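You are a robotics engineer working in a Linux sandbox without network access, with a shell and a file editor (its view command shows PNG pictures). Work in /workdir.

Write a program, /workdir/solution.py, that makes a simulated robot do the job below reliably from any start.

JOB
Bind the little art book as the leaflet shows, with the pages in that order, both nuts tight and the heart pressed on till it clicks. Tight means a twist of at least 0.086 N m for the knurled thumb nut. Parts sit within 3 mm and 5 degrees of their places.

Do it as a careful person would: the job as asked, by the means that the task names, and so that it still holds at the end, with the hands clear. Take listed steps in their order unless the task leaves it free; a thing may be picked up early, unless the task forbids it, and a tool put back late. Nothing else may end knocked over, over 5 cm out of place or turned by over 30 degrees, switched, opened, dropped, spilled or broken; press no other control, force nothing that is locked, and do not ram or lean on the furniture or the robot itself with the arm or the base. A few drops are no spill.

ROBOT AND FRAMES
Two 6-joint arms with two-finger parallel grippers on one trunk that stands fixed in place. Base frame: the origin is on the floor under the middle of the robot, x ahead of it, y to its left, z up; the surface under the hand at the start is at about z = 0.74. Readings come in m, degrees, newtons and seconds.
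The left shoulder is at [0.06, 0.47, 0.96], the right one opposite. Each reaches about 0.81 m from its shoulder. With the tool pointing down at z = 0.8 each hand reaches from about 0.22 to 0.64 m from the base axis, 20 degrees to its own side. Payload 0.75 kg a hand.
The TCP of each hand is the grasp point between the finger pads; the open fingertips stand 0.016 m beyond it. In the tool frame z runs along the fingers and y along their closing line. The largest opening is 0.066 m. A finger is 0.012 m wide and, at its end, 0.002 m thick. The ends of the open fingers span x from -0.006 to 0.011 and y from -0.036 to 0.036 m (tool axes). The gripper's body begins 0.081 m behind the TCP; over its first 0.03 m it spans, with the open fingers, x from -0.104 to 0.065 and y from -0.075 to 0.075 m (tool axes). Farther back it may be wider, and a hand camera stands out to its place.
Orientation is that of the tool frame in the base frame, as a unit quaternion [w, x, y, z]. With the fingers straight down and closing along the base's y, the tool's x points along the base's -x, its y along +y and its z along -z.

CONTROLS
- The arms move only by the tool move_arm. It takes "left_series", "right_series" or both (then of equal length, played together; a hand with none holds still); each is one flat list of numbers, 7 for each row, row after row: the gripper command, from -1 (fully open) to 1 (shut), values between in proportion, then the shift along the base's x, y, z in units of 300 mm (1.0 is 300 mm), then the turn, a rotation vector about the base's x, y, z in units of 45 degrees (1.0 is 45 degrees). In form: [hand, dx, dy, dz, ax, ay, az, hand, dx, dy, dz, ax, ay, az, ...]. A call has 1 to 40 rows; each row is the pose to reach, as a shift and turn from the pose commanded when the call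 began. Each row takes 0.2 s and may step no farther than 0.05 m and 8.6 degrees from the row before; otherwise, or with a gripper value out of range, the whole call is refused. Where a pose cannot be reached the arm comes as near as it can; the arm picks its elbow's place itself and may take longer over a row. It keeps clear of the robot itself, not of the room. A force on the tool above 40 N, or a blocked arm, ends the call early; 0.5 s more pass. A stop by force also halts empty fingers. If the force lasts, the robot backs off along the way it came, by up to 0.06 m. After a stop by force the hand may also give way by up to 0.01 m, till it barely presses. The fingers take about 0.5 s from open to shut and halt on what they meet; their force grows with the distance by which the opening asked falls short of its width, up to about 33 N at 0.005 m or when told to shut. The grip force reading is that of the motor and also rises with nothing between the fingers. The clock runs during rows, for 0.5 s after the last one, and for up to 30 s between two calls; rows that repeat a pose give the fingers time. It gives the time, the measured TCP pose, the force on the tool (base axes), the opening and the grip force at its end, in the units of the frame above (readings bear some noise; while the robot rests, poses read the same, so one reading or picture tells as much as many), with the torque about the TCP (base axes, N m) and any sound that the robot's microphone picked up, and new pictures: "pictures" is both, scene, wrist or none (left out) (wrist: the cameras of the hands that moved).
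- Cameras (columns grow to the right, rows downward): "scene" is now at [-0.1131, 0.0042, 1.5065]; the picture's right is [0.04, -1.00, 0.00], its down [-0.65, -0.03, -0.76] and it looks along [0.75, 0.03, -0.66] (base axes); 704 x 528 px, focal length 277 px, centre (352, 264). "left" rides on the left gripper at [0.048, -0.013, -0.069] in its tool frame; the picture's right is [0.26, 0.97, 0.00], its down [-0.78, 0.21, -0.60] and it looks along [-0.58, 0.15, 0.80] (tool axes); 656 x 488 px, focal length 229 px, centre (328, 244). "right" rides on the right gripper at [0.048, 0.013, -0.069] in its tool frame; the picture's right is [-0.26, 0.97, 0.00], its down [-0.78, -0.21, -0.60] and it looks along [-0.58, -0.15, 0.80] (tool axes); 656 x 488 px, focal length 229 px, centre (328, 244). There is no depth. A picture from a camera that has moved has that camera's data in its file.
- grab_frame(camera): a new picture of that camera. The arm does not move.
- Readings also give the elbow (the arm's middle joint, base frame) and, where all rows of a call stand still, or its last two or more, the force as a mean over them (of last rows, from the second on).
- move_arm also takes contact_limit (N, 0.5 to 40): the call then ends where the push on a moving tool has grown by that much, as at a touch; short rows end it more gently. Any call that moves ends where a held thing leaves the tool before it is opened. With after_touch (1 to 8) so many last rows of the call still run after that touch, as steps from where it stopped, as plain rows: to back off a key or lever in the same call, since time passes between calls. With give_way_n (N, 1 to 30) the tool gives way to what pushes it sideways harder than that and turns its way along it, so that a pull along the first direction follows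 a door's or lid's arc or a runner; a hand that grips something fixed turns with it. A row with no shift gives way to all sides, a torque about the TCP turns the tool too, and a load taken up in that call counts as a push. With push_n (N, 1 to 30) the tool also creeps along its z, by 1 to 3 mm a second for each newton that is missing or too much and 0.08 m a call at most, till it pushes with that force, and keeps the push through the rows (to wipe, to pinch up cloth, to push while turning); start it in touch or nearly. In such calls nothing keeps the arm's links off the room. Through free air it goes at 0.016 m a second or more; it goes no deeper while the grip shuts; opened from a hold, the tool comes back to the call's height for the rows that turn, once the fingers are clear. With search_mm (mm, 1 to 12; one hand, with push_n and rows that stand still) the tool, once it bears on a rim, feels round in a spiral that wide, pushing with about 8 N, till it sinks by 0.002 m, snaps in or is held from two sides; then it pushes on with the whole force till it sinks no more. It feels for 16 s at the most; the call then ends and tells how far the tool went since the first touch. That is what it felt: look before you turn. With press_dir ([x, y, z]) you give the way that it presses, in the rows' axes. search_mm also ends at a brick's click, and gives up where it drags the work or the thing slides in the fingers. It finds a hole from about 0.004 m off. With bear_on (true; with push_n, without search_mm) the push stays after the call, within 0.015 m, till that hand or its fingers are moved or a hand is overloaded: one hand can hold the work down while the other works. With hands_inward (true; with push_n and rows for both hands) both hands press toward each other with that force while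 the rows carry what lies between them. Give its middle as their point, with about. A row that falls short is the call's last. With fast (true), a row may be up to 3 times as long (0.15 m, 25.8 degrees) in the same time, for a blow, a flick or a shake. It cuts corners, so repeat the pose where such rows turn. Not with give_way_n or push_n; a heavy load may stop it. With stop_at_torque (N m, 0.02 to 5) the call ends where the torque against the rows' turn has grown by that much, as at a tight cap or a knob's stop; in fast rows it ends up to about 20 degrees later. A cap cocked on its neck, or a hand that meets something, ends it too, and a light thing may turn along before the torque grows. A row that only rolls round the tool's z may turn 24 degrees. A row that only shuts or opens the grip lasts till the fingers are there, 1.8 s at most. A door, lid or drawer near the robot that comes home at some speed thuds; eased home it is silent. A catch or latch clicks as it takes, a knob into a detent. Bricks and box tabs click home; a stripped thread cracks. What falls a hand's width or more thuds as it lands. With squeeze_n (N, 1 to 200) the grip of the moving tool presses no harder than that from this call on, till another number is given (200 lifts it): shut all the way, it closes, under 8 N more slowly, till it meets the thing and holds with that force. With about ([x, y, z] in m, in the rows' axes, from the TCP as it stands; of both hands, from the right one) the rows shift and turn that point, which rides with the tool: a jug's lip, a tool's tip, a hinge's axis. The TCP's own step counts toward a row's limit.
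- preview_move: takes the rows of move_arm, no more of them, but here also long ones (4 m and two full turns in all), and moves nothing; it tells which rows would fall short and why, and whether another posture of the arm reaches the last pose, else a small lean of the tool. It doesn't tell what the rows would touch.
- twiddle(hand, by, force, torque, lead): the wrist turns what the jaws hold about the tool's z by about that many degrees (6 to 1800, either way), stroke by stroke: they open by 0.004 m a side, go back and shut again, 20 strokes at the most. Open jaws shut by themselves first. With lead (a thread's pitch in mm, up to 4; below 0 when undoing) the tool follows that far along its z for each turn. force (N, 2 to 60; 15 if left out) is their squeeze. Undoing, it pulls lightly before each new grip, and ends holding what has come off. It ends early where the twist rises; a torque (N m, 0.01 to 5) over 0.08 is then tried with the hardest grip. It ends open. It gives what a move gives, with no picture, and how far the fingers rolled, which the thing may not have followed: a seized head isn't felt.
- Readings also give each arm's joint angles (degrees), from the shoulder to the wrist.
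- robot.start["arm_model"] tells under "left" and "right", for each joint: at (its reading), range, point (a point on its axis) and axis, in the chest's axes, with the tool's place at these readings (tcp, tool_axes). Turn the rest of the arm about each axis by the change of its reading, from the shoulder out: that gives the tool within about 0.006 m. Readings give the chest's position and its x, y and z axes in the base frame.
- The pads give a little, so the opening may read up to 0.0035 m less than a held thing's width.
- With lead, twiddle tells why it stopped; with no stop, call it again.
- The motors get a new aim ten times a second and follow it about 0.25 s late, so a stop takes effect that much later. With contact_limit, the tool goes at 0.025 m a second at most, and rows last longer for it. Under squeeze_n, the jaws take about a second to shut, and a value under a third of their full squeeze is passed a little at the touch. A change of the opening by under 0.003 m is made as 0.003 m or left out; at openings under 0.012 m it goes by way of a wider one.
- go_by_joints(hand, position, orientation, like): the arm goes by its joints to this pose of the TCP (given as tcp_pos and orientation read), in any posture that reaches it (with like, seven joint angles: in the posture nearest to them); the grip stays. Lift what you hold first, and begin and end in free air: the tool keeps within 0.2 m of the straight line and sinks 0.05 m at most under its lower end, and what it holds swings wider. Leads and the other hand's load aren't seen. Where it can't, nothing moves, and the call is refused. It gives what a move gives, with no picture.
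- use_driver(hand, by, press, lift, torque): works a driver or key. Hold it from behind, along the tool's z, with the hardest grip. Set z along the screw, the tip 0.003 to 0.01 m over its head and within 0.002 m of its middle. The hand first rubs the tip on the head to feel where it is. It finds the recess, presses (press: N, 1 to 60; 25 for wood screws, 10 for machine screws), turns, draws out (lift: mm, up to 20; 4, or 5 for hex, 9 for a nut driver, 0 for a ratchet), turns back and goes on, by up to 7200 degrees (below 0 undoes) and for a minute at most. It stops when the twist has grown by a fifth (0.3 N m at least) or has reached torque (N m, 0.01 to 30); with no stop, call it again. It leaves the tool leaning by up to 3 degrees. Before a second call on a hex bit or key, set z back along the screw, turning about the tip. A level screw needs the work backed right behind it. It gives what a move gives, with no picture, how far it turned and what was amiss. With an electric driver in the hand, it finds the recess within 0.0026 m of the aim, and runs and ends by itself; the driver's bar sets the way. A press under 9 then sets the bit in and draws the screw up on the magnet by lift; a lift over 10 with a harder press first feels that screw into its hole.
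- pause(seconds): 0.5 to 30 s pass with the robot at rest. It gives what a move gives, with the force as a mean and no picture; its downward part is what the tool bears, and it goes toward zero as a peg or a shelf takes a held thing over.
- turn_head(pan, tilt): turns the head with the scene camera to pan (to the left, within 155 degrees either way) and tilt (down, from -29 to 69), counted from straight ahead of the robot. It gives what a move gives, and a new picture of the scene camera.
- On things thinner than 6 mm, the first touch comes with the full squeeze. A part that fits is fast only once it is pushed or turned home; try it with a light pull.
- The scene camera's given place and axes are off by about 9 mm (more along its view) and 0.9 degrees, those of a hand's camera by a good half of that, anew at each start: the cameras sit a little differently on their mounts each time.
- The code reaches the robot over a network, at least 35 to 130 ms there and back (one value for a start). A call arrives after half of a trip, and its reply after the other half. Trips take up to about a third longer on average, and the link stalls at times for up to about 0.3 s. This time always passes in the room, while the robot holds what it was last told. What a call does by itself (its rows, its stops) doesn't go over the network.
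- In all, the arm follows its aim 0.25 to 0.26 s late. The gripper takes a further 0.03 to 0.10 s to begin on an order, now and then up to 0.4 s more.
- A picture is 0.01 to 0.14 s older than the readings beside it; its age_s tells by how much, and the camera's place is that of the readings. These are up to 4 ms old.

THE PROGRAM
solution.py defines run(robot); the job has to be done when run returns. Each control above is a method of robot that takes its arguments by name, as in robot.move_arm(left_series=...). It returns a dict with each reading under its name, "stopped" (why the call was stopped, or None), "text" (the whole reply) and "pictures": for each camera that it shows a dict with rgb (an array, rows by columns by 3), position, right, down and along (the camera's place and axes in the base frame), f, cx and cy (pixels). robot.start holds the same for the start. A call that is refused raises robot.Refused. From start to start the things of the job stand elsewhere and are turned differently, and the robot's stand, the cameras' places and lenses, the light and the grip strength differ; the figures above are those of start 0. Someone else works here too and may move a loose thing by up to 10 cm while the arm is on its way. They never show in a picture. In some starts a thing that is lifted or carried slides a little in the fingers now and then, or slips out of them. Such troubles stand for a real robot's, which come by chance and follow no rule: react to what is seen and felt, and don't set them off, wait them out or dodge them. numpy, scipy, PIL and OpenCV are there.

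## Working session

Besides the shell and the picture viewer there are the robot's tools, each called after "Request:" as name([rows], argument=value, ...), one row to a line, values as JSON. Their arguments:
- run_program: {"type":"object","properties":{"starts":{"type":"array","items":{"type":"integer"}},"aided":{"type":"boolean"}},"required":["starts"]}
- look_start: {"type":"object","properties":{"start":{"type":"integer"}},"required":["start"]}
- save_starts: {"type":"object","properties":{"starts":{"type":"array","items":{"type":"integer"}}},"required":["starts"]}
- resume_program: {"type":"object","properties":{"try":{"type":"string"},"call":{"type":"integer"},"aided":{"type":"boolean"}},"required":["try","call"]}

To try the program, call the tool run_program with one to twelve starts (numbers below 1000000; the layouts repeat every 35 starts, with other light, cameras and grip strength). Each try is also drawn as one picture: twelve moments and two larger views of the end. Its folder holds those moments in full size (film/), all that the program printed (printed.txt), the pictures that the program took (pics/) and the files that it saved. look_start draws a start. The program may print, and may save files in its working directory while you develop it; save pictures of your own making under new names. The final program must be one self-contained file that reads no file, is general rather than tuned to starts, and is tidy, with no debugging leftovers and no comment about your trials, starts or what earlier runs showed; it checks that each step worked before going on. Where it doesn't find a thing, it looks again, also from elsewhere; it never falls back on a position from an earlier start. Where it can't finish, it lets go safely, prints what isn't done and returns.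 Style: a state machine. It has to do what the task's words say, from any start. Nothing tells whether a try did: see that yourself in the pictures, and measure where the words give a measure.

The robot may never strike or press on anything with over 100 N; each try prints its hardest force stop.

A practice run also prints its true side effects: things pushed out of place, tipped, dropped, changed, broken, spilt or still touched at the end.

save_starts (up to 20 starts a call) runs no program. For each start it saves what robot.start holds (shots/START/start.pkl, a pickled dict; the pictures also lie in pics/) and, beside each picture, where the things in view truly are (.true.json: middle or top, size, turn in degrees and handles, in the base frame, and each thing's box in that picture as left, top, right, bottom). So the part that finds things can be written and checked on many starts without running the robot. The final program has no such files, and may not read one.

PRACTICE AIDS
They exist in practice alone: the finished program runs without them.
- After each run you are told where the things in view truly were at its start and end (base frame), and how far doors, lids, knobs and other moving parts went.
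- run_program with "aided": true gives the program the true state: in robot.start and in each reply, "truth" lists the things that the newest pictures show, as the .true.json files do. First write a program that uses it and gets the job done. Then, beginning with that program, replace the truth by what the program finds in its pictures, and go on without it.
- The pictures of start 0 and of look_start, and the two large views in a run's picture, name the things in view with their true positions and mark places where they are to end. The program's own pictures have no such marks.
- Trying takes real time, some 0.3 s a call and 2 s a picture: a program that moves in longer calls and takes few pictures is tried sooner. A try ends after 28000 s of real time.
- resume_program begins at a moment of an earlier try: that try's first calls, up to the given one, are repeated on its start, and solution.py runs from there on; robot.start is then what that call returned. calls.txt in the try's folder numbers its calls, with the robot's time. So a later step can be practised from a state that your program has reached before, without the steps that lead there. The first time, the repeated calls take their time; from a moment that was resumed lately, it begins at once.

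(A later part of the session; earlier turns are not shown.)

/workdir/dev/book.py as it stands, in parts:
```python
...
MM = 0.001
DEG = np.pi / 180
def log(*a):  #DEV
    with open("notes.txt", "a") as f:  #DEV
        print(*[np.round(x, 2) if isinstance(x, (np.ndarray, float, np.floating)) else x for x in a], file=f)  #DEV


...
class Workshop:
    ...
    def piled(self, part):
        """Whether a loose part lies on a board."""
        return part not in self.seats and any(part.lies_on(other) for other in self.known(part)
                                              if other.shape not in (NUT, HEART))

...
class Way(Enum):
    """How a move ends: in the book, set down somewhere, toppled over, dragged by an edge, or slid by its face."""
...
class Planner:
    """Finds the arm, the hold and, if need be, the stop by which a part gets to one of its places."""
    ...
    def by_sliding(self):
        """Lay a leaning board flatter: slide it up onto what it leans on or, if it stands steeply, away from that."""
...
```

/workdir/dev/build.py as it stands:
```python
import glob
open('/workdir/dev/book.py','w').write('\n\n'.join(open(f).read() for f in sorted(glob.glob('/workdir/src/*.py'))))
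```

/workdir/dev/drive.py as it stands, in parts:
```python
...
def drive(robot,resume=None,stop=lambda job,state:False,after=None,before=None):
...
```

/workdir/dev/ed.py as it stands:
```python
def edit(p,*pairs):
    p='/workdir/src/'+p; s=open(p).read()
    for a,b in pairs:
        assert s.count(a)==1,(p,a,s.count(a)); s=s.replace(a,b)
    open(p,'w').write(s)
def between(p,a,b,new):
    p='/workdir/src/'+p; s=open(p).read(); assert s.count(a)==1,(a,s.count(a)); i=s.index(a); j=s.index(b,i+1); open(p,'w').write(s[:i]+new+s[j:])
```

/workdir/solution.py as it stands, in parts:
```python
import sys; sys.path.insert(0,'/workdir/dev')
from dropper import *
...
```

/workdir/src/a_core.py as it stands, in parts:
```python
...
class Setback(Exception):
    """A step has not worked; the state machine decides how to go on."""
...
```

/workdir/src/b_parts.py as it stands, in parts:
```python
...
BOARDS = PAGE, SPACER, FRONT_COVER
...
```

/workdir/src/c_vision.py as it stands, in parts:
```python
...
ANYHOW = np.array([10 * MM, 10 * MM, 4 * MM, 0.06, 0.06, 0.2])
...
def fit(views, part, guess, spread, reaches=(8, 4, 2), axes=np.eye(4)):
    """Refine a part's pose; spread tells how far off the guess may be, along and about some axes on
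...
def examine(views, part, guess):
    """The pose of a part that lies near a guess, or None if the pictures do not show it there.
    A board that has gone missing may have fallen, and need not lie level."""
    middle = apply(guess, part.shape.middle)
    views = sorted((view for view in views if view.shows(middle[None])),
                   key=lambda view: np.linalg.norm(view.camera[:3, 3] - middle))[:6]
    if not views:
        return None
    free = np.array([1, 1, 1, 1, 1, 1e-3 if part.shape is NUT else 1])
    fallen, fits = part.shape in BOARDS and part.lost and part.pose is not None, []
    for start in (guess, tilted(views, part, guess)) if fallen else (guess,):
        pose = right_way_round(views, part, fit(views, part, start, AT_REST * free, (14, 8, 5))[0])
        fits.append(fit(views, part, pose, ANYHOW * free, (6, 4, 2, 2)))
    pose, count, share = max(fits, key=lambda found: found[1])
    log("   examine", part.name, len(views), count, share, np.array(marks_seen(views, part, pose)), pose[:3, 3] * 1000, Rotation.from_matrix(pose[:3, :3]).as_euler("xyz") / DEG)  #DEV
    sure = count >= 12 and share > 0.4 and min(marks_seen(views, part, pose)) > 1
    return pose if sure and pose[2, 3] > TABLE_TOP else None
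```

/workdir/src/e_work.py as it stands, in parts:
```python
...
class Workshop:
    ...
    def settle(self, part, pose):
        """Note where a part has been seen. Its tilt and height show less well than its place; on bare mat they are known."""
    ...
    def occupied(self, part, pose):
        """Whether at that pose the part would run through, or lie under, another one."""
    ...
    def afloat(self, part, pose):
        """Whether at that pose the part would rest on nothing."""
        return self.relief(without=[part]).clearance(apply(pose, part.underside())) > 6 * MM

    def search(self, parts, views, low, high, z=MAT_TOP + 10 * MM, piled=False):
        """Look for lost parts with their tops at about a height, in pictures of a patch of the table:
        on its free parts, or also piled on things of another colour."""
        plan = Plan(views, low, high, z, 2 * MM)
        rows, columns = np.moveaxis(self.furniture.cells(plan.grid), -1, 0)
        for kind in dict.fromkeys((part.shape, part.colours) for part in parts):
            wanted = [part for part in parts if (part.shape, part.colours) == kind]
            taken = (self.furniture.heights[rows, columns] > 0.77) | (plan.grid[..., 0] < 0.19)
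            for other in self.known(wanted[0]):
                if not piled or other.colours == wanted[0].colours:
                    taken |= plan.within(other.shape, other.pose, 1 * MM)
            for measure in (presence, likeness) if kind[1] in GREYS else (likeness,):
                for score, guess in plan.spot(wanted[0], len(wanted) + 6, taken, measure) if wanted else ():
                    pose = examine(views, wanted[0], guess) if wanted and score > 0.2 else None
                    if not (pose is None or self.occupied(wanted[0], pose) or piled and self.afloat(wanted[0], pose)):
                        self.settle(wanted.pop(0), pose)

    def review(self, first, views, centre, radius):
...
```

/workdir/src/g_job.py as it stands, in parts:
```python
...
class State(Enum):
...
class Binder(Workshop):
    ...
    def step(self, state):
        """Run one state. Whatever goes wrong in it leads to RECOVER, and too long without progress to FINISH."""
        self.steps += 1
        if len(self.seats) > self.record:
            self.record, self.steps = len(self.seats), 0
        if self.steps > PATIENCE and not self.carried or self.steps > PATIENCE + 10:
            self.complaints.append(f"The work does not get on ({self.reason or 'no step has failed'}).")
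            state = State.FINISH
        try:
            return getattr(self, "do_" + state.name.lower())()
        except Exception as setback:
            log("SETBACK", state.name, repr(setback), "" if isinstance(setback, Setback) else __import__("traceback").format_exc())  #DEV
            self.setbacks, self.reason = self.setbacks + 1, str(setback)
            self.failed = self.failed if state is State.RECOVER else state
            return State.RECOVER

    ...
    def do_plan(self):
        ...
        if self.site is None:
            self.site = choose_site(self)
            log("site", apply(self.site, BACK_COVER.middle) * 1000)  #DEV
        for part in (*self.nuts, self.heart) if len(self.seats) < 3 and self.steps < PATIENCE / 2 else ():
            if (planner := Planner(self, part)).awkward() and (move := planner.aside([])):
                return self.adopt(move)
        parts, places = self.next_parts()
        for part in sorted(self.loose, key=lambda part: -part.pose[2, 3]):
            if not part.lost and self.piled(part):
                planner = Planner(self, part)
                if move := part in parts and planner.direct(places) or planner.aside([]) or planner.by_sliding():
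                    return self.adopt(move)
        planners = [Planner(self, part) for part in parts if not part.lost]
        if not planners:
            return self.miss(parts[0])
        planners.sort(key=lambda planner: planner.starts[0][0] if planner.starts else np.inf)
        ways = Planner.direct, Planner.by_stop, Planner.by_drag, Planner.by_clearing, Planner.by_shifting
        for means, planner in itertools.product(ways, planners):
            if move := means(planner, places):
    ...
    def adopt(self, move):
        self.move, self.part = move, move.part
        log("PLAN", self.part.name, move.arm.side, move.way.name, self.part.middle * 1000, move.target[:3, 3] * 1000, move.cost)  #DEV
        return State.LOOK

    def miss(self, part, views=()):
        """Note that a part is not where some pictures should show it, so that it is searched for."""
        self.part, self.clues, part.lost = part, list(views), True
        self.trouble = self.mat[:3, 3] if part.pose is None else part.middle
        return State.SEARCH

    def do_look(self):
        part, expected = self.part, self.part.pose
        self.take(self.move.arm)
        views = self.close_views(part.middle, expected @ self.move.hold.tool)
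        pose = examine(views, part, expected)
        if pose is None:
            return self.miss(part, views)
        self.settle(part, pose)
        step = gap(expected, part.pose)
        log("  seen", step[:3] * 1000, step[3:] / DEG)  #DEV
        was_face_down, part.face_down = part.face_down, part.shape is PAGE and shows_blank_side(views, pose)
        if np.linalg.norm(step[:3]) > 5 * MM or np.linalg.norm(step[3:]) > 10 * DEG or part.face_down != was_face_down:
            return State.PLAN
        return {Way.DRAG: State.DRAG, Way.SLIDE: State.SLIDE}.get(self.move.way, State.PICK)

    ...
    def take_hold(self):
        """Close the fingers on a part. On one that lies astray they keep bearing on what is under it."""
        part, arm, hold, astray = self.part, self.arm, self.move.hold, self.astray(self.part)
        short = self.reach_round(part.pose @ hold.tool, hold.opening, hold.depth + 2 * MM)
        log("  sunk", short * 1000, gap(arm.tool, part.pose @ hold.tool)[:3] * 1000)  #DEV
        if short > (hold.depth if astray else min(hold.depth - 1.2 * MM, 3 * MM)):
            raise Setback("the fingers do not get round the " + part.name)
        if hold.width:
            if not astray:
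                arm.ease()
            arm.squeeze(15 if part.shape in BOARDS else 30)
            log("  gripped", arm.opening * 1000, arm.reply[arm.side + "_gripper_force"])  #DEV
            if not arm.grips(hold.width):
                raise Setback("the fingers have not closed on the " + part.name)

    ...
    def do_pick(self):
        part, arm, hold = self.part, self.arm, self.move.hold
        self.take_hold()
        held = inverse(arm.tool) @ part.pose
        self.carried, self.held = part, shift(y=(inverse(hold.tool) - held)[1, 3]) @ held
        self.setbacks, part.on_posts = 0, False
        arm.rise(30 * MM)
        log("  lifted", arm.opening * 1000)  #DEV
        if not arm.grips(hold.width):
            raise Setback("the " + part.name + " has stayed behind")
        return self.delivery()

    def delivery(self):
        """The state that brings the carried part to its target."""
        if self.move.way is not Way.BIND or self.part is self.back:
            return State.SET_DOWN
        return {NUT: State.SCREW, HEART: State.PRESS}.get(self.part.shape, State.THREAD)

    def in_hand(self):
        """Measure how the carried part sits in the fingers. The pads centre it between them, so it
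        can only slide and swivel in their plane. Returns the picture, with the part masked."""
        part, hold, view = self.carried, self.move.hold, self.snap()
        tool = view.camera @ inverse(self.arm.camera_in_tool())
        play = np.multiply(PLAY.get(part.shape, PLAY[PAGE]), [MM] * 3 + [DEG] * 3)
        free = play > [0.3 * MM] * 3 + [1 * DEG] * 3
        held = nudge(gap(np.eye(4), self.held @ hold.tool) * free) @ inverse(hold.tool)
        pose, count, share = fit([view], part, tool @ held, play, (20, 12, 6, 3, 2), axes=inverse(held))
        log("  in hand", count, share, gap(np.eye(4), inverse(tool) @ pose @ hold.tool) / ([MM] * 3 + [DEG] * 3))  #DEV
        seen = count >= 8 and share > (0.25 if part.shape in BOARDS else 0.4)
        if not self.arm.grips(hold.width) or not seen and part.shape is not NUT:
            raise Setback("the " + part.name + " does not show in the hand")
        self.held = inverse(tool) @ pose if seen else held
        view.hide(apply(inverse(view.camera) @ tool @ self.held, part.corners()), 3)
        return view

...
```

```bash
cd /workdir; cat src/b_parts.py src/f_plan.py
```

```text
# ---------------------------------------------------------------------------------------------
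# The parts
# ---------------------------------------------------------------------------------------------

TABLE_TOP, MAT_TOP, RAIL_TOP = 0.74, 0.746, 0.753
POSTS = np.array([[-36.0, 0.0, 0.0], [36.0, 0.0, 0.0]]) * MM
PAGE_ORDER = "blue", "purple", "pink", "orange", "yellow", "green", "red"

# Colours and their shades as multiples of the mat's grey, and how much their brightness varies.
PALETTE = {
    "blue": (0.78, 1.27, 1.92, 0.3), "purple": (1.04, 0.62, 1.36, 0.3), "pink": (2.22, 1.13, 1.59, 0.3),
    "orange": (2.01, 1.11, 0.48, 0.3), "yellow": (2.2, 1.89, 0.61, 0.25), "green": (0.74, 1.3, 0.68, 0.3),
    "red": (1.74, 0.53, 0.48, 0.3), "white": (2.15, 2.08, 1.93, 0.25), "dark": (0.55, 0.55, 0.56, 0.2),
    "crimson": (1.8, 0.4, 0.78, 0.3), "deep crimson": (0.65, 0.1, 0.24, 0.35), "pale pink": (1.95, 1.45, 1.65, 0.25),
    "brass": (1.3, 0.97, 0.29, 0.3), "dull brass": (0.48, 0.34, 0.07, 0.4), "bright brass": (2.4, 2.2, 1.2, 0.12),
    "umber": (0.2, 0.13, 0.04, 0.3),
    "mat": (1.0, 1.0, 1.0, 0.2), "wood": (1.62, 1.33, 0.93, 0.25), "black": (0.2, 0.2, 0.2, 0.3),
}
GREYS = ("white",), ("dark",)
SHADES = {"yellow": ("yellow", "brass")}


def circle(x, radius, corners):
    angles = np.linspace(0, 2 * np.pi, corners, endpoint=False)
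    return np.c_[x + radius * np.cos(angles), radius * np.sin(angles)]


class Shape:
    """A flat part, from the outlines of its top face in mm; its frame lies in that face.
    A board is seen by its top face, a chunky part by its whole silhouette."""

    def __init__(self, rim, thickness, holes=(), symmetry=1, chunky=False):
        self.thickness, self.symmetry, self.chunky = thickness * MM, symmetry, chunky
        self.outlines = [np.array(rim) * MM] + [hole[::-1] * MM for hole in holes]
        self.middle = np.r_[(self.outlines[0].min(0) + self.outlines[0].max(0)) / 2, 0]
        self.size = np.ptp(self.outlines[0], axis=0)
        points, tangents = [], []
        for outline in self.outlines:
            for start, side in zip(outline, np.roll(outline, -1, axis=0) - outline):
                count = int(np.linalg.norm(side) / (4.5 * MM)) + 1
                points += [np.r_[start + side * (k + 0.5) / count, 0] for k in range(count)]
                tangents += [np.r_[side / np.linalg.norm(side), 0]] * count
        self.points, self.tangents = np.array(points), np.array(tangents)

    def contour(self, eye):
        """Points of the outline as seen from eye, their tangents, and the depth of the side face below them."""
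        if not self.chunky:
            return self.points, self.tangents, self.thickness
        facing = (np.cross(self.tangents, [0, 0, 1]) * (eye - self.points)).sum(1) > 0
        return self.points - np.outer(facing, [0, 0, self.thickness]), self.tangents, 0.0


class Pins:
    """The upper ends of posts, with their tips in the plane of the frame."""

    radius, length = 2.4 * MM, 5 * MM

    def __init__(self, tips):
        self.tips = tips

    def contour(self, eye):
        points, tangents = [], []
        for tip in self.tips:
            bearing = np.arctan2(*(tip - eye)[1::-1])
            for angle in np.linspace(-90, 90, 9) * DEG:
                rim = shift(*tip) @ turn("z", bearing + angle) @ shift(self.radius, 0, -0.4 * MM)
                points, tangents = points + [rim[:3, 3]], tangents + [rim[:3, 1]]
                for depth in np.linspace(0, self.length, 5)[1:] if abs(angle) > 89 * DEG else ():
                    points, tangents = points + [rim[:3, 3] - [0, 0, depth]], tangents + [[0, 0, -np.sign(angle)]]
        return np.array(points), np.array(tangents), 0.0


def rectangle(width):
    """A board's rim. Its origin is between the two holes, with x along the spine and y toward it."""
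    return [[-55, 9 - width], [55, 9 - width], [55, 9], [-55, 9]]


def heart_outline():
    t = -np.radians(np.r_[15:165:10, 180, 205:355:10])
    return np.c_[16 * np.sin(t) ** 3, 13 * np.cos(t) - 5 * np.cos(2 * t) - 2 * np.cos(3 * t) - np.cos(4 * t)] * 30 / 32


HOLES = circle(-36, 3.25, 8), circle(36, 3.25, 8)
PAGE = Shape(rectangle(58), 2.5, HOLES)
SPACER = Shape(rectangle(18), 4.0, HOLES, symmetry=2)
FRONT_COVER = Shape(rectangle(58), 4.0)
BACK_COVER = Shape(rectangle(58), 6.0, chunky=True)
NUT = Shape(circle(0, 10.4, 32), 11.5, symmetry=12, chunky=True)
HEART = Shape(heart_outline(), 10.5, chunky=True)
MAT = Shape([[-400, -165], [400, -165], [400, 165], [-400, 165]], 6.0, chunky=True)
BOARDS = PAGE, SPACER, FRONT_COVER
POST_HEIGHT = 55 * MM
STUD = np.array([0.0, -28.0, 4.0]) * MM
HEART_SEAT = shift(*STUD[:2], HEART.thickness) @ shift(*-HEART.middle)


def lattice(xs, ys, zs):
    return np.array(list(itertools.product(xs, ys, zs)), float) * MM


def ring(x, radius):
    return np.c_[circle(x, radius, 8), np.zeros(8)] * MM


ORNAMENTS = [lattice((20 * side, 50 * side), (-45, -15), [3]) for side in (-1, 1)]

# What tells a part from its likes: points of it, their colours if not its own, and how well these have to match.
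FACE = np.concatenate([ring(x, 5.5) for x in (-36, 0, 36)])
MARKS = {
    PAGE: [(FACE, None, 0.5)],
    SPACER: [(FACE, ("white", "wood", "mat"), 0.3)],
    FRONT_COVER: [(lattice([*range(-48, -16, 2), *range(17, 49, 2)], (-31, -29, -27), [0]), ("white", "wood"), 0.3),
                  (lattice(range(-48, 49, 8), (-14, -8), [0]), ("dark", "black"), 0.45),
                  (lattice(range(-48, 49, 8), [-43], [0]), ("dark", "black"), 0.45),
                  (lattice((-10, -7, 7, 10), (-30, -26), [0]), ("dark", "black", "crimson", "pink"), 0.45)],
    BACK_COVER: [(lattice((-36, 36), [0], range(15, 55, 2)), ("brass",), 0.12),
                 (lattice(range(-48, 49, 8), (-43, -14, -8), [0]), ("dark", "black"), 0.5)],
    NUT: [(lattice((-8, -4, 4, 8), (-6, 6), (-2, -8)), ("brass",), 0.25)],
    HEART: [(lattice((-8, -4, 4, 8), (-2, 2, 6), [0]), None, 0.3)],
}


@dataclass(eq=False)
class Part:
    """A part and where it was last seen; it is lost while that is in doubt."""
    name: str
    shape: Shape
    colours: tuple
    pose: np.ndarray = None
    lost: bool = True
    on_posts: bool = False
    face_down: bool = False

    @property
    def middle(self):
        return apply(self.pose, self.shape.middle)

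    def corners(self):
        """The corners of the body in its own frame."""
        return np.array([[x, y, z] for x, y in self.shape.outlines[0] for z in (0, -self.shape.thickness)])

    def lowest(self, pose):
        return apply(pose, self.corners())[:, 2].min()

    def lies_on(self, other):
        local = apply(inverse(other.pose) @ self.pose, self.underside()) - other.shape.middle
        over = (abs(local[:, :2]) < other.shape.size / 2 - 2 * MM).all(1)
        return over.any() and local[over, 2].mean() > -(self.shape.thickness + other.shape.thickness) / 2

    def underside(self):
        """Points all over the part's bottom face, in its own frame."""
        rim = self.shape.points - self.shape.middle
        return np.concatenate([rim, rim / 2]) + self.shape.middle - [0, 0, self.shape.thickness]
# ---------------------------------------------------------------------------------------------
# Planning
# ---------------------------------------------------------------------------------------------

RAKE_GAP = 6 * MM
# How far over its seat a board is let go; the fingertips, which reach below it, have to stay above the stack.
RELEASE_HEIGHT = {PAGE: 5.5 * MM, SPACER: 3 * MM, FRONT_COVER: 3 * MM}
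TOPPLE = 110 * DEG  # how far a page is turned before it is left to fall on its other face


@dataclass(eq=False)
class Hold:
    """A way to take a part: the tool's pose in the part's frame, the width between the pads, the
    opening before they close, and how far the fingertips overlap what they take. Only some holds
    are fit for the assembly itself. One without a width is a rake: the fingers stand behind the part."""
    tool: np.ndarray
    width: float
    opening: float
    depth: float
    cost: float
    assembles: bool = False


def pads_at(point, below, yaw, lean):
    """The tool with its pads round a point, reaching so far below it (mm, degrees)."""
    tool, lean = pointing(yaw * DEG, lean * DEG), lean * DEG
    beyond = (below * MM - PAD_WIDTH / 2 * abs(np.sin(lean))) / np.cos(lean)
    return shift(*np.multiply(point, MM) - tool[:3, :3] @ (FINGERTIP - [0, 0, beyond])) @ tool


def heart_grasp(yaw):
    """The point between the pads (mm) and their distance, where one of them is on a lobe of the
    heart, or on both, and the other on what lies opposite."""
    outline, (along, closing) = HEART.outlines[0], turn("z", yaw * DEG)[:2, :2].T
    bulge = outline @ closing * np.sign(closing[1] + 0.01)
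    offset = np.mean(outline[bulge > bulge.max() - 0.2 * MM] @ along)
    span = outline[abs(outline @ along - offset) < PAD_WIDTH / 2] @ closing
    return np.r_[offset * along + (span.min() + span.max()) / 2 * closing, 0] / MM, np.ptp(span)


@functools.lru_cache
def holds(shape):
    """All the holds for lifting a shape. A slight lean away from the camera gives it the best view."""
    half, width, around = shape.thickness / 2 / MM, shape.size[1], range(0, 360, 15)
    depths = [(2 * half - short, extra) for short, extra in ((2.5, 0), (4.5, 1), (6, 2.5))]
    if shape is BACK_COVER:
        return [Hold(pads_at((x, 0, 36), 12, yaw, lean), 4.5 * MM, 30 * MM, 4 * MM, abs(lean + 5) / 20, True)
                for x in (-36, 36) for yaw in around for lean in range(-45, 46, 15)]
    if shape is NUT:
        upright = [Hold(shift(z=FINGERTIP[2] - 8.5 * MM) @ pointing(yaw * DEG), 22 * MM, 34 * MM, 8.5 * MM, 0, True)
                   for yaw in around]
        return upright + [Hold(pads_at((0, 0, 0), depth, yaw, lean), 22 * MM, 34 * MM, depth * MM, abs(lean) / 20 + extra)
                          for yaw in around for lean in range(-60, 61, 10) for depth, extra in depths]
    if shape is HEART:
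        return [Hold(pads_at(centre, depth, yaw, lean), width, width + 12 * MM, depth * MM,
                     abs(lean) / 20 + extra + (abs(yaw) != 90), abs(yaw) == 90 and abs(lean) <= 15 and not extra)
                for yaw in range(-135, 181, 45) for centre, width in [heart_grasp(yaw)]
                for lean in range(-65, 66, 5) for depth, extra in depths]
    reaches = (RELEASE_HEIGHT[shape] / MM - 1, -20, 0), (2, -20, 0.5), (0.7, 0, 3)
    return [Hold(pads_at((0, shape.middle[1] / MM, -half), half + reach, yaw, lean), width, min(width + 10 * MM, FULL_OPENING),
                 shape.thickness + reach * MM, abs(lean - best) / 20 + extra, lean <= 10)
            for yaw in (0, 180) for lean in range(-45, 46, 5) for reach, best, extra in reaches[::1 if shape is PAGE else 2]]


@functools.lru_cache
def end_holds(shape):
    """Holds near the ends of a board, for taking it off a pile or standing it up."""
    return [replace(hold, tool=shift(x * MM) @ hold.tool, cost=hold.cost + 0.5, assembles=False)
            for hold in holds(shape) for x in (-42, 42) if shape in BOARDS]


@functools.lru_cache
def drags(shape, way):
    """The holds for dragging a board in one direction of its y axis. Spread fingers keep it straight.
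    Shut ones at the middle of its edge, or a pinch on its stud, can lean any way and so reach farther."""
    edge, result = shape.middle[1] - way * shape.size[1] / 2, []
    slanted = [(yaw, lean) for yaw in range(0, 360, 15) for lean in range(25, 51, 5)]
    rakes = [(yaw, lean, FULL_OPENING) for yaw in (90, -90) for lean in range(-45, 46, 5)]
    for (yaw, lean, opening), reach in itertools.product(rakes + [(*slant, 0.0) for slant in slanted], (1.5, 0)):
        tool = pads_at((0, 0, -shape.thickness / MM), reach, yaw, lean)
        points = apply(tool, hand_points(opening, 60))
        x, y, _ = max(points[points[:, 2] < 0], key=lambda point: way * point[1])
        result.append(Hold(shift(0 if opening else -x, edge - y - way * RAKE_GAP) @ tool, 0.0, opening,
                           shape.thickness + reach * MM, abs(lean) / 30 + 2 * (not opening) + 2 * (not reach)))
    for yaw, lean in slanted if shape is FRONT_COVER else ():
        tool = shift(*STUD[:2], -1 * MM) @ pointing(yaw * DEG, lean * DEG) @ shift(*-FINGERTIP - [PAD_WIDTH / 2, 0, 0])
        result.append(Hold(tool, 4 * MM, 18 * MM, STUD[2] + 1 * MM, lean / 30 + 0.5))
    return result


class Way(Enum):
    """How a move ends: in the book, set down somewhere, toppled over, dragged by an edge, or slid by its face."""
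    BIND = auto()
    SET_DOWN = auto()
    TURN_OVER = auto()
    DRAG = auto()
    SLIDE = auto()


@dataclass
class Move:
    part: Part
    arm: Arm
    hold: Hold
    target: np.ndarray
    way: Way
    cost: float


def strain(arm, hold, pose, relief, fine=False):
    """What it costs an arm to hold a part so at that pose; infinite where it has no reach or no room.
    A nearly stretched arm is too coarse for fine work."""
    tool = pose @ hold.tool
    spare = arm.spare(tool) - 24 * MM * fine
    if spare < 6 * MM or arm.spare(shift(z=45 * MM) @ tool) < 0:
        return np.inf
    if relief.clearance(apply(tool, hand_points(hold.opening))) < -1 * MM or not keeps_off_stand(arm, tool, hold.opening):
        return np.inf
    return max(0.0, 1 - spare / (50 * MM)) ** 2


class Planner:
    """Finds the arm, the hold and, if need be, the stop by which a part gets to one of its places."""

    def __init__(self, shop, part, without=()):
        self.shop, self.part, self.relief = shop, part, shop.relief(without=[part, *without])
        astray = shop.astray(part)
        options = holds(part.shape) + (end_holds(part.shape) if astray or part.face_down else [])
        self.grips = [(arm, hold) for arm in shop.arms for hold in options]
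        self.starts = self.usable(self.grips, shift(z=2 * MM * astray) @ part.pose,
                                  shop.relief() if part.shape is BACK_COVER else self.relief)

    def usable(self, grips, pose, relief, fine=False):
        """The grips that work at a pose with their costs, the best first."""
        rated = [(hold.cost + strain(arm, hold, pose, relief, fine), arm, hold) for arm, hold in grips]
        return sorted((entry for entry in rated if entry[0] < np.inf), key=lambda entry: entry[0])

    def best(self, targets, way=Way.BIND):
        """The best move to one of the targets with one of the grips that work at the start."""
        best = None
        if way is Way.SET_DOWN and self.part.shape in (NUT, HEART):
            targets = [self.askew(target) for target in targets]
        for cost, arm, hold in self.starts:
            if best and best.cost < cost:
                break
            for target in targets if hold.assembles or way is not Way.BIND else ():
                roll = abs(wrap(yaw_of(target) - yaw_of(self.part.pose)))
                total = cost + strain(arm, hold, target, self.relief, way is Way.BIND) + 0.1 * roll
                if total < (best.cost if best else np.inf):
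                    best = Move(self.part, arm, hold, target, way, total)
        return best

    def askew(self, stop):
        """A small part keeps the tilt that it has, comes down on its rim and falls flat when let go."""
        pose = stop @ inverse(levelled(self.part.pose)) @ self.part.pose
        return shift(z=self.part.lowest(stop) - self.part.lowest(pose)) @ pose

    def direct(self, places):
        """The move straight into the book. A page that lies face down is first turned over, and a
        small part that may lie askew is first laid flat somewhere."""
        if self.part.face_down:
            return self.turn_over()
        return self.best(places) if self.part.shape not in (NUT, HEART) or self.shop.on_bare_mat(self.part) else None

    def stops(self, near):
        """Free places to lie on the rails or on the mat, those near a pose first."""
        shop, shape = self.shop, self.part.shape
        thin, half = shape in BOARDS, WORK_AREA / 2
        xs, ys = (np.arange(0.035 - end, end - 0.034, step) for end, step in zip(half, (0.01, 0.02)))
        spots = [(x, y, RAIL_TOP - MAT_TOP, 0.0) for x in shop.tracks for y in ys if thin]
        spots += [(x, y, 0.0, 0.3) for x in xs for y in ys]
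        spots.sort(key=lambda spot: spot[3] + distance(shop.mat @ shift(*spot[:3]), near))
        margins = [[x, y, 0] for x in (-15 * MM, 15 * MM) for y in (-15 * MM, 15 * MM)]
        footprint = np.concatenate([self.part.underside() + margin for margin in margins])
        own = 0 if thin else (yaw_of(self.part.pose) - yaw_of(shop.mat)) / DEG
        for x, y, z, _ in spots:
            for yaw in range(0, 360, 360 if shape is NUT else 180 if z else 90 if thin else 45):
                pose = shop.mat @ level(x, y, z + shape.thickness, (own + yaw) * DEG) @ shift(*-shape.middle)
                if self.relief.clearance(apply(pose, footprint)) > -0.5 * MM and not shop.in_the_way(self.part, pose, shop.site):
                    yield pose

    def final_relief(self):
        relief = Relief(self.relief)
        relief.add(apply(self.shop.site @ shift(z=POST_HEIGHT), self.shop.back.corners()), 25 * MM)
        return relief

    def handy(self, pose, fine):
        """Whether the part could still be taken at a pose once the book has grown."""
        return any(strain(arm, hold, pose, self.final_relief) < np.inf for arm, hold in self.grips if hold.assembles >= fine)

    def awkward(self):
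        """Whether the part had better be moved before the book is built."""
        part, shop = self.part, self.shop
        return shop.in_the_way(part, part.pose, shop.site) or not (shop.on_bare_mat(part) and self.handy(part.pose, False))

    def aside(self, spots):
        """The move that gets the part out of the book's way, and away from some other spots."""
        stops = (stop for stop in self.stops(self.part.pose)
                 if all(distance(stop, spot) > 0.09 for spot in spots) and self.handy(stop, True))
        moves = filter(None, (self.best([stop], Way.SET_DOWN) for stop in stops)) if self.starts else ()
        return min(itertools.islice(moves, 20), key=lambda move: move.cost, default=None)

    def turn_over(self):
        """The move that stands a page on one end, so that it topples onto a free place. The hand
        should then be well above the table, and neither it nor the forearm turned far."""
        half, moves = PAGE.size[0] / 2, []
        ends = [shift(-way * half) @ turn("y", way * TOPPLE) @ shift(-way * half) for way in (1, -1)]
        options = [(cost, arm, hold, end) for cost, arm, hold in self.starts for end in ends if (end @ hold.tool)[2, 2] < 0]
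        stops = (stop for stop in self.stops(self.part.pose) if self.handy(stop, True))
        for stop in itertools.islice(stops, 0, 300, 5) if options else ():
            for cost, arm, hold, end in options:
                target = level(*stop[:2, 3], MAT_TOP, yaw_of(stop)) @ end
                cost += strain(arm, hold, shift(z=-12 * MM) @ target, self.relief, fine=True)
                cost += 6 * (end @ hold.tool)[2, 2] + arm.joints_for(target @ hold.tool)[3] ** 2
                if cost < np.inf:
                    moves.append(Move(self.part, arm, hold, target, Way.TURN_OVER, cost))
        return min(moves, key=lambda move: move.cost, default=None)

    def ends(self, places):
        """The grips that work at one of a part's places."""
        return list(dict.fromkeys((arm, hold) for place in places
                                  for _, arm, hold in self.usable(self.grips, place, self.relief, True) if hold.assembles))

    def by_stop(self, places):
        """The first of two moves that get the part to one of its places."""
        ends, moves = self.ends(places), []
        takers = {arm for _, arm, _ in self.starts}, {arm for arm, _ in ends}
        for stop in self.stops(places[0]) if all(takers) else ():
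            if not all(any(distance(stop, shift(*arm.shoulder)) < 0.7 for arm in arms) for arms in takers):
                continue
            onward = self.usable(ends, stop, self.relief)
            move = onward and self.best([stop], Way.SET_DOWN)
            if move:
                move.cost += onward[0][0] + 0.02 * len(moves)
                moves.append(move)
                if len(moves) == 12:
                    break
        return min(moves, key=lambda move: move.cost, default=None)

    def by_drag(self, places):
        """Drag a board toward where a hand can grip it, if possible the hand that binds it."""
        part, ends, moves = self.part, self.ends(places), []
        large = self.shop.relief(without=[part, *self.shop.nuts, self.shop.heart])
        for way in (1, -1) if part.shape in BOARDS else ():
            stops = [shift(*way * length * levelled(part.pose)[:3, 1]) @ part.pose for length in np.arange(10, 180, 10) * MM]
            stops = list(itertools.takewhile(lambda stop: large.clearance(apply(stop, part.underside())) > -3.5 * MM, stops))
            if self.shop.piled(part) and stops and not self.shop.well_on_mat(apply(stops[-1], part.shape.middle)):
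                continue
            goals = [(cost + 2 * ((arm, hold) not in ends) + k / 15, k + 1) for k, stop in enumerate(stops)
                     for cost, arm, hold in self.usable(ends if self.starts else self.grips, stop, self.relief)]
            if not goals:
                continue
            onward, count = min(goals)
            grips = [(arm, hold) for arm in self.shop.arms for hold in drags(part.shape, way)]
            for cost, arm, hold in self.usable(grips, part.pose, self.relief):
                for k, stop in enumerate(stops[:count if hold.opening else min(count, 5)]):
                    if strain(arm, hold, stop, self.relief) == np.inf:
                        break
                    moves.append(Move(part, arm, hold, stop, Way.DRAG, cost + onward + 2 * np.sqrt(count - k - 1)))
        return min(moves, key=lambda move: move.cost, default=None)

    def by_sliding(self):
        """Lay a leaning board flatter: slide it up onto what it leans on or, if it stands steeply, away from that."""
        part, moves = self.part, []
        slopes = part.pose[2, :2]
        axis = abs(slopes).argmax()
        sense = np.sign(slopes[axis]) * (1 if abs(slopes[axis]) < np.sin(40 * DEG) else -1)
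        point = part.middle + 0.35 * sense * part.shape.size[axis] * part.pose[:3, axis]
        way = sense * levelled(part.pose)[:3, axis]
        for arm, side in itertools.product(self.shop.arms, (1, -1)) if abs(slopes[axis]) > np.sin(10 * DEG) else ():
            tool = shift(*point) @ pointing(np.arctan2(way[1], way[0]) + side * np.pi / 2) @ shift(*-FINGERTIP)
            hold, target = Hold(inverse(part.pose) @ tool, 0.0, 0.0, 6 * MM, 0.0), shift(*30 * MM * way) @ part.pose
            cost = strain(arm, hold, shift(z=3 * MM) @ part.pose, self.relief)
            if cost < np.inf and arm.spare(target @ hold.tool) > 0:
                moves.append(Move(part, arm, hold, target, Way.SLIDE, cost))
        return min(moves, key=lambda move: move.cost, default=None)

    def by_clearing(self, places):
        """Move a small part away that stands in the way of this one, or of the stop that it needs."""
        small = [part for part in self.shop.loose if part.shape in (NUT, HEART) and part is not self.part]
        unhindered = Planner(self.shop, self.part, without=small)
        move = unhindered.direct(places) or unhindered.by_stop(places) or unhindered.by_drag(places)
        if not (move and small):
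            return None
        spots = [pose @ shift(*self.part.shape.middle) for pose in (self.part.pose, move.target)]
        nearest = min(small, key=lambda part: min(distance(part.pose, spot) for spot in spots))
        return Planner(self.shop, nearest).aside(spots)

    def by_shifting(self, places):
        """Drag the book by its uppermost board, away from a part that lies too close beside it."""
        shop = self.shop
        if shop.top is shop.back or self.starts or not Planner(shop, self.part, without=shop.seats).starts:
            return None
        book, moves = Planner(shop, shop.top), []
        book.relief = shop.relief(without=[self.part, *shop.seats])
        for step in lattice(range(-45, 46, 15), range(-45, 46, 15), [0]):
            sites = [shift(*share * step) @ shop.back.pose for share in (0.5, 1)]
            gain = min(room_beside(site, self.part) for site in sites) - room_beside(shop.back.pose, self.part)
            if gain > 4 * MM and all(stands_free(shop, site, book.relief) for site in sites):
                if move := book.best([shift(*step) @ shop.top.pose], Way.DRAG):
                    move.cost -= gain / (10 * MM)
                    moves.append(move)
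        return min(moves, key=lambda move: move.cost, default=None)


def room_beside(site, part):
    """The gap between a part and the book at a site."""
    local = apply(inverse(site) @ part.pose, part.underside()) - BACK_COVER.middle
    return (abs(local[:, :2]) - BACK_COVER.size / 2).max(1).min()


def reach_over(shop, site):
    """How much reach the better arm has left when it stands upright over the posts."""
    return max(min(arm.spare(shift(*tip) @ pointing(0)) for tip in apply(site @ shift(z=POST_HEIGHT), POSTS))
               for arm in shop.arms)


def stands_free(shop, site, relief):
    """Whether the book would stand on free mat at a site, and in easy reach."""
    footprint = np.concatenate([shop.back.underside() + [x, 0, 1.5 * MM] for x in (-8 * MM, 8 * MM)])
    return (shop.well_on_mat(apply(site, BACK_COVER.middle)) and relief.clearance(apply(site, footprint)) >= 0
            and reach_over(shop, site) >= 33 * MM)


def choose_site(shop):
    """Where to build the book: on bare mat, with its spine to the rear like the pages', where the
    parts get most easily, a hand can stand upright over both posts, and there is room in front of it."""
    small, half = [*shop.nuts, shop.heart], WORK_AREA / 2
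    bare = shop.relief(without=[shop.back, *small])
    planners = [Planner(shop, part, [shop.back, *small]) for part in (*shop.pages, *shop.spacers, shop.front)]
    sites = [shop.mat @ shift(x, y, BACK_COVER.thickness) @ shift(*-BACK_COVER.middle)
             for x in np.arange(-half[0], half[0], 0.012) for y in np.arange(0.035 - half[1], half[1] - 0.035, 0.015)]

    def cost(site):
        if not stands_free(shop, site, bare):
            return np.inf
        moves = [planner.best([site @ shift(z=7 * MM) @ turn("z", yaw)
                               for yaw in np.arange(planner.part.shape.symmetry) * np.pi]) for planner in planners]
        return (sum(min(move.cost, 3) if move else 3 for move in moves)
                + np.interp(reach_over(shop, site) / MM, (30, 50, 100), (6, 2, 0))
                + np.interp(apply(site, BACK_COVER.middle)[0], (0.27, 0.345), (4.5, 0))
                + sum(2 * shop.in_the_way(part, part.pose, site) for part in small) + 2 * (site is not shop.back.pose))

    if abs(wrap(yaw_of(shop.back.pose) - yaw_of(shop.mat))) < 25 * DEG and all(Planner(shop, part).starts for part in small):
        sites.append(shop.back.pose)
    return min(sites, key=cost)
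```

```bash
cd /workdir; cp -r src old/src_060b; cat > /tmp/e1.py <<'EOF'
import sys; sys.path.insert(0,'/workdir/dev')
from ed import *
edit('b_parts.py',("""    face_down: bool = False
""","""    face_down: bool = False
    fumbled: bool = False
"""))
edit('g_job.py',
("""            if not part.lost and self.piled(part):
                planner = Planner(self, part)
""","""            if part.fumbled and not part.lost and (move := Planner(self, part).by_sliding()):
                return self.adopt(move)
            if not part.lost and self.piled(part):
                planner = Planner(self, part)
"""),
("""        if short > (hold.depth if astray else min(hold.depth - 1.2 * MM, 3 * MM)):
""","""        part.fumbled = astray and self.move.way is not Way.SLIDE
        if short > (hold.depth + 2.5 * MM if astray else min(hold.depth - 1.2 * MM, 3 * MM)):
"""),
("""            raise Setback("the " + part.name + " has stayed behind")
        return self.delivery()
""","""            raise Setback("the " + part.name + " has stayed behind")
        part.fumbled = False
        return self.delivery()
"""),
("""        if pose is None:
            self.helps += 1
            return self.miss(part, views) if self.helps < 3 else State.LOCATE
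""","""        if pose is None:
            self.helps, part.on_posts = self.helps + 1, False
            return self.miss(part, views) if self.helps < 3 else State.LOCATE
"""),
("share > (0.25 if part.shape in BOARDS else 0.4)","share > (0.36 if part.shape in BOARDS else 0.4)"),
)
EOF
python3 /tmp/e1.py; grep -n "on_posts" src/*.py; cat dev/y5.py; cat dev/v1.py; cat solution.py; cat dev/dropper.py
```

```text
src/b_parts.py:131:    on_posts: bool = False
src/c_vision.py:332:        marks.append(1.5 + as_before if part.on_posts else holes_seen(views, pose) / 0.25 + 0.7 * as_before * (part.shape is PAGE))
src/c_vision.py:342:    two_ways = part.shape in (PAGE, FRONT_COVER, BACK_COVER) or part.on_posts
src/e_work.py:59:        part.pose, part.lost, part.on_posts = self.back.pose @ self.seats[part], False, part.shape in BOARDS
src/g_job.py:172:                part.on_posts = True
src/g_job.py:260:        self.setbacks, part.on_posts = 0, False
src/g_job.py:427:    def on_posts(self, views, seat):
src/g_job.py:446:        pose = self.on_posts(views, seat)
src/g_job.py:449:            pose = self.on_posts(views, seat)
src/g_job.py:451:            self.helps, part.on_posts = self.helps + 1, False
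src/g_job.py:458:        part.pose, part.lost, part.on_posts = pose, False, True
src/g_job.py:544:            pose = part.pose if part.on_posts else None
src/g_job.py:580:        hold, self.part.on_posts = holds(NUT)[0], False
src/g_job.py:585:        self.part.on_posts = True
from v1 import *
import sys,time
quiet=lambda *a:None
loud=book.log
for s,call,end in (141,328,344),(143,301,316),(146,193,208),(147,324,339),(149,210,226),(150,198,214),(155,199,214),(157,283,298):
    if sys.argv[1:] and str(s) not in sys.argv[1:]: continue
    book.log=loud if sys.argv[1:] else quiet
    job,st,P=at(f'057_start{s}',call,'SEARCH'); V=views(job,P,call,end); t=time.time()
    job.review(job.part,list(V.values())+job.clues,job.trouble,0.12); p=job.part
    print(s,p.name,'lost',[x.name for x in job.parts if x.lost],p.middle*1000,Rotation.from_matrix(p.pose[:3,:3]).as_euler('xyz')/DEG,'piled',job.piled(p),'over',job.over_posts(p),'%.0fs'%(time.time()-t))
    if not p.lost:
        st=job.do_plan(); m=job.move; print('   ',st,m.part.name,m.arm.side,m.way,m.target[:3,3]*1000,round(m.cost,2),job.complaints)
from m1 import *
from drive import checkpoint
import book; book.log=lambda *a: print(*[np.round(x, 2) if isinstance(x, (np.ndarray, float, np.floating)) else x for x in a])
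def at(run,call,state=None):
    """job at a checkpoint with a Player that goes on from there"""
    import glob; run=glob.glob(f'/workdir/runs/{run}*')[0].split('/')[-1]
    P=Player(f'/workdir/runs/{run}'); cks=pickle.load(open(f'/workdir/runs/{run}/ck.pkl','rb')); base=cks[-1][0]-len(P.log)+1
    base=int(open(f'/workdir/runs/{run}/base').read()) if os.path.exists(f'/workdir/runs/{run}/base') else 0
    P.i=call-base; P.base=base; job,st=checkpoint(run,call,P,state); return job,st,P
def views(job,P,a,b):
    arms={x.side:x for x in job.arms}; V={}
    for i,(n,kw,r) in enumerate(P.log):
        if 'left_grip_width' in r and i+P.base<=b:
            for x in job.arms: x.opening=r[x.side+'_grip_width']
        if a<=i+P.base<=b and n=='grab_frame' and kw['camera']!='scene': V[i+P.base]=View(P.get(i)['pictures'][kw['camera']],arms[kw['camera']])
    return V
def truth(P,i,*names): return [t for t in P.log[i-P.base][2].get('truth',[]) if any(n in t['name'] for n in names)]
import os
import sys; sys.path.insert(0,'/workdir/dev')
from dropper import *
def run(robot):
    drive(robot,before=lambda job,state: dropping(job,state,0.35),stop=lambda job,state: len(job.seats)>15)
"""dev only: lets boards fall on their way to the book, to test the recovery."""
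from drive import *
import random
def dropping(job,state,chance=0.5):
    rng=random.Random(int(job.robot.start['left_tcp_pos'][0]*1e4)+int(job.robot.start['right_tcp_pos'][1]*1e4)); R=job.robot; done=set()
    thread=Binder.do_thread; play=Arm.play; plan={'n':None}
    def do_thread(self):
        plan['n']=rng.choice([0,0,0,1]) if self.part not in done and rng.random()<chance else None
        done.add(self.part)
        try: return thread(self)
        finally: plan['n']=None
    def myplay(self,aims,**o):
        if plan['n'] is not None and len(aims)>=4:
            plan['n']-=1
            if plan['n']<0:
                plan['n']=None; k=rng.randrange(max(1,len(aims)//3),len(aims)); log('DROP',job.part.name,k,len(aims),len(job.seats))
                play(self,aims[:k]); self.grip=-1.0; play(self,[aims[k]]*2); self.grip=1.0; play(self,[aims[k]]*2); self.lose_aim()
                raise Setback('injected drop')
        return play(self,aims,**o)
    Binder.do_thread=do_thread; Arm.play=myplay
```

```bash
cd /workdir; grep -h "in hand" runs/05[145]*/notes.txt runs/060*/notes.txt runs/048*/notes.txt | awk '{for(i=1;i<=NF;i++) if($i=="hand") print $(i+1), $(i+2)}' | sort -k2 -n | head -50; ls runs | tail -30
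```

```text
8 0.1
8 0.1
9 0.11
9 0.11
10 0.12
10 0.12
10 0.12
10 0.12
11 0.14
11 0.14
12 0.15
12 0.15
12 0.15
12 0.15
12 0.15
12 0.15
13 0.16
13 0.16
13 0.16
14 0.17
14 0.18
14 0.18
14 0.18
15 0.19
15 0.19
16 0.2
16 0.2
18 0.22
18 0.22
18 0.22
20 0.25
20 0.25
5 0.29
5 0.31
18 0.33
18 0.33
6 0.35
6 0.35
7 0.37
6 0.38
6 0.38
7 0.39
9 0.39
7 0.41
9 0.41
9 0.41
19 0.43
35 0.43
35 0.44
7 0.44
055_start118
055_start123
055_start70
055_start87
055_start89
056_start109
057_start141
057_start143
057_start144
057_start146
057_start147
057_start149
057_start150
057_start152
057_start155
057_start157
058_start141
059_start150
060_start175
060_start177
060_start179
060_start180
060_start181
060_start183
060_start184
060_start186
060_start188
060_start189
060_start191
060_start193
```

```bash
cd /workdir; cat > /tmp/e2.py <<'EOF'
import sys; sys.path.insert(0,'/workdir/dev')
from ed import *
edit('c_vision.py',
("""        fits.append(fit(views, part, pose, ANYHOW * free, (6, 4, 2, 2)))
    pose, count, share = max(fits, key=lambda found: found[1])
""","""        found = fit(views, part, pose, ANYHOW * free, (6, 4, 2, 2))
        log("   tilt", part.name, np.arccos(found[0][2, 2]) / DEG, found[1:]) if start is not guess else None  #DEV
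        if start is guess or found[0][2, 2] > np.cos(70 * DEG) and found[2] > 0.6:
            fits.append(found)
    pose, count, share = max(fits, key=lambda found: found[1])
"""))
edit('e_work.py',
("""                    if not (pose is None or self.occupied(wanted[0], pose) or piled and self.afloat(wanted[0], pose)):
                        self.settle(wanted.pop(0), pose)
""","""                    if pose is None or self.occupied(wanted[0], pose):
                        continue
                    if not ((piled or pose[2, 2] < np.cos(20 * DEG)) and self.afloat(wanted[0], pose)):
                        self.settle(wanted.pop(0), pose)
"""))
edit('g_job.py',
("""            self.setbacks, self.reason = self.setbacks + 1, str(setback)
""","""            print(f"Setback in {state.name}: {setback}.")
            self.setbacks, self.reason = self.setbacks + 1, str(setback)
"""))
EOF
python3 /tmp/e2.py; python3 dev/build.py; cd dev; (timeout 280 python3 y5.py 141 143 146 147 > /tmp/y5a.txt 2>&1 &  timeout 280 python3 y5.py 149 150 155 157 > /tmp/y5b.txt 2>&1; wait); grep -v examine /tmp/y5a.txt /tmp/y5b.txt | cut -c1-220
```

```text
/tmp/y5a.txt:   tilt purple page 24.09 (np.int64(256), np.float64(0.8504983388704319))
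/tmp/y5a.txt:141 purple page lost [] [264.7   77.43 756.94] [ 24.07  -0.98 -87.11] piled True over False 1s
/tmp/y5a.txt:PLAN purple page left SLIDE [264.7   77.43 756.94] [312.89  80.01 765.09] 0.0
/tmp/y5a.txt:    State.LOOK purple page left Way.SLIDE [312.89  80.01 765.09] 0.0 []
/tmp/y5a.txt:   tilt purple page 23.35 (np.int64(223), np.float64(0.9139344262295082))
/tmp/y5a.txt:143 purple page lost [] [286.65 102.27 754.32] [ 23.28  -0.72 -87.51] piled True over False 1s
/tmp/y5a.txt:PLAN purple page left SLIDE [286.65 102.27 754.32] [334.97 104.47 762.22] 0.0
/tmp/y5a.txt:    State.LOOK purple page left Way.SLIDE [334.97 104.47 762.22] 0.0 []
/tmp/y5a.txt:   tilt spacer 1.52 (np.int64(235), np.float64(0.9437751004016064))
/tmp/y5a.txt:   tilt pink page 0.41 (np.int64(115), np.float64(0.6460674157303371))
/tmp/y5a.txt:   tilt pink page 0.41 (np.int64(115), np.float64(0.6460674157303371))
/tmp/y5a.txt:   tilt pink page 0.4 (np.int64(118), np.float64(0.6629213483146067))
/tmp/y5a.txt:   tilt pink page 0.51 (np.int64(110), np.float64(0.6179775280898876))
/tmp/y5a.txt:146 spacer lost [] [ 497.89 -112.02  759.38] [ 1.39 -0.06 91.56] piled True over False 3s
/tmp/y5a.txt:PLAN spacer right BIND [ 497.89 -112.02  759.38] [371.37  57.8  761.5 ] 0.34
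/tmp/y5a.txt:    State.LOOK spacer right Way.BIND [371.37  57.8  761.5 ] 0.34 []
/tmp/y5a.txt:   tilt purple page 6.67 (np.int64(155), np.float64(0.9117647058823529))
/tmp/y5a.txt:   tilt green page 0.58 (np.int64(149), np.float64(0.6313559322033898))
/tmp/y5a.txt:   tilt green page 0.58 (np.int64(149), np.float64(0.6313559322033898))
/tmp/y5a.txt:   tilt green page 0.44 (np.int64(100), np.float64(0.5882352941176471))
/tmp/y5a.txt:   tilt green page 7.43 (np.int64(33), np.float64(0.10509554140127389))
/tmp/y5a.txt:   tilt green page 0.53 (np.int64(100), np.float64(0.5882352941176471))
/tmp/y5a.txt:147 purple page lost [] [315.07 446.33 758.69] [ -6.63   0.51 -86.39] piled True over False 3s
/tmp/y5a.txt:PLAN purple page left BIND [315.07 446.33 758.69] [398.7  267.68 766.5 ] 0.51
/tmp/y5a.txt:    State.LOOK purple page left Way.BIND [398.7  267.68 766.5 ] 0.51 []
/tmp/y5b.txt:   tilt blue page 0.28 (np.int64(378), np.float64(0.84))
/tmp/y5b.txt:149 blue page lost [] [297.23  64.53 754.41] [  0.16  -0.25 -91.77] piled True over False 6s
/tmp/y5b.txt:PLAN blue page left BIND [297.23  64.53 754.41] [328.95  65.61 760.  ] 1.0
/tmp/y5b.txt:    State.LOOK blue page left Way.BIND [328.95  65.61 760.  ] 1.0 []
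/tmp/y5b.txt:   tilt blue page 48.52 (np.int64(98), np.float64(0.7153284671532847))
/tmp/y5b.txt:150 blue page lost [] [307.92  59.23 775.18] [ 48.52   0.35 -91.63] piled True over False 5s
/tmp/y5b.txt:PLAN blue page left SLIDE [307.92  59.23 775.18] [291.18  59.61 790.16] 0.0
/tmp/y5b.txt:    State.LOOK blue page left Way.SLIDE [291.18  59.61 790.16] 0.0 []
/tmp/y5b.txt:   tilt blue page 5.55 (np.int64(211), np.float64(0.9547511312217195))
/tmp/y5b.txt:155 blue page lost [] [371.83 287.5  753.93] [  0.33   5.51 -91.04] piled False over False 1s
/tmp/y5b.txt:PLAN blue page left BIND [371.83 287.5  753.93] [300.15 104.   760.  ] 0.0
/tmp/y5b.txt:    State.LOOK blue page left Way.BIND [300.15 104.   760.  ] 0.0 []
/tmp/y5b.txt:   tilt purple page 16.31 (np.int64(188), np.float64(0.9082125603864735))
/tmp/y5b.txt:157 purple page lost [] [346.63 270.26 756.99] [ 16.31   0.11 -87.98] piled True over False 1s
/tmp/y5b.txt:PLAN purple page left SET_DOWN [346.63 270.26 756.99] [526.38 412.09 755.18] 1.01
/tmp/y5b.txt:    State.LOOK purple page left Way.SET_DOWN [526.38 412.09 755.18] 1.01 []
```

```bash
cd /workdir; cp -r src old/src_061; cat > solution.py <<'EOF'
import sys; sys.path.insert(0,'/workdir/dev')
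from drive import *
def run(robot):
    drive(robot)
EOF
cat dev/drive.py; df -h /workdir | tail -1
```

```text
"""dev only: runs the state machine with checkpoints, so that resume_program can go on from one."""
import sys; sys.path.insert(0,'/workdir/dev')
import book, pickle, traceback, os, io, time
from book import *
from harness import Recorder, Player
SH={k:getattr(book,k) for k in('PAGE','SPACER','FRONT_COVER','BACK_COVER','NUT','HEART')}
class Pk(pickle.Pickler):
    def persistent_id(s,o):
        if isinstance(o,(Recorder,Player)): return 'robot'
        if isinstance(o,Shape): return [k for k,v in SH.items() if v is o][0]
        if isinstance(o,Relief): return ('relief',__import__('zlib').compress(o.heights.tobytes(),1))
        if isinstance(o,State): return ('state',o.name)
def loads(b,robot):
    class U(pickle.Unpickler):
        def persistent_load(s,k):
            if k=='robot': return robot
            if k[0]=='state': return State[k[1]]
            if k[0]=='relief':
                r=Relief(); r.heights=np.frombuffer(__import__('zlib').decompress(k[1]),np.float32).reshape(r.heights.shape).copy(); return r
            return SH[k]
    return U(io.BytesIO(b)).load()
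def dumps(o):
    f=io.BytesIO(); Pk(f).dump(o); return f.getvalue()
def checkpoint(run,call,robot=None,state=None):
    return loads([b for n,s,b in pickle.load(open(f'/workdir/runs/{run}/ck.pkl','rb')) if n==call and state in(None,s)][-1],robot)
def drive(robot,resume=None,stop=lambda job,state:False,after=None,before=None):
    robot=Recorder(robot); base=0; cks=[]; t0=time.time()
    if resume:
        base=resume[1]; job,state=checkpoint(*resume[:2],robot,*resume[2:])
        for k,v in Binder(robot).__dict__.items(): job.__dict__.setdefault(k,v)
    else: job,state=Binder(robot),State.SURVEY
    try:
        if before: state=before(job,state) or state
        while state is not State.DONE and not stop(job,state):
            state=job.step(state)
            n=base+len(robot.log)-1; cks.append((n,state.name,dumps((job,state)))); log('@',n,state.name,int(time.time()-t0))
        if after: after(job)
    except Exception:
        log(traceback.format_exc()); print(traceback.format_exc()[-300:])
    finally:
        open('base','w').write(str(base)); robot.save(); pickle.dump(cks,open('ck.pkl','wb'))
/dev/vda        252G   16G   66G  20% /
```

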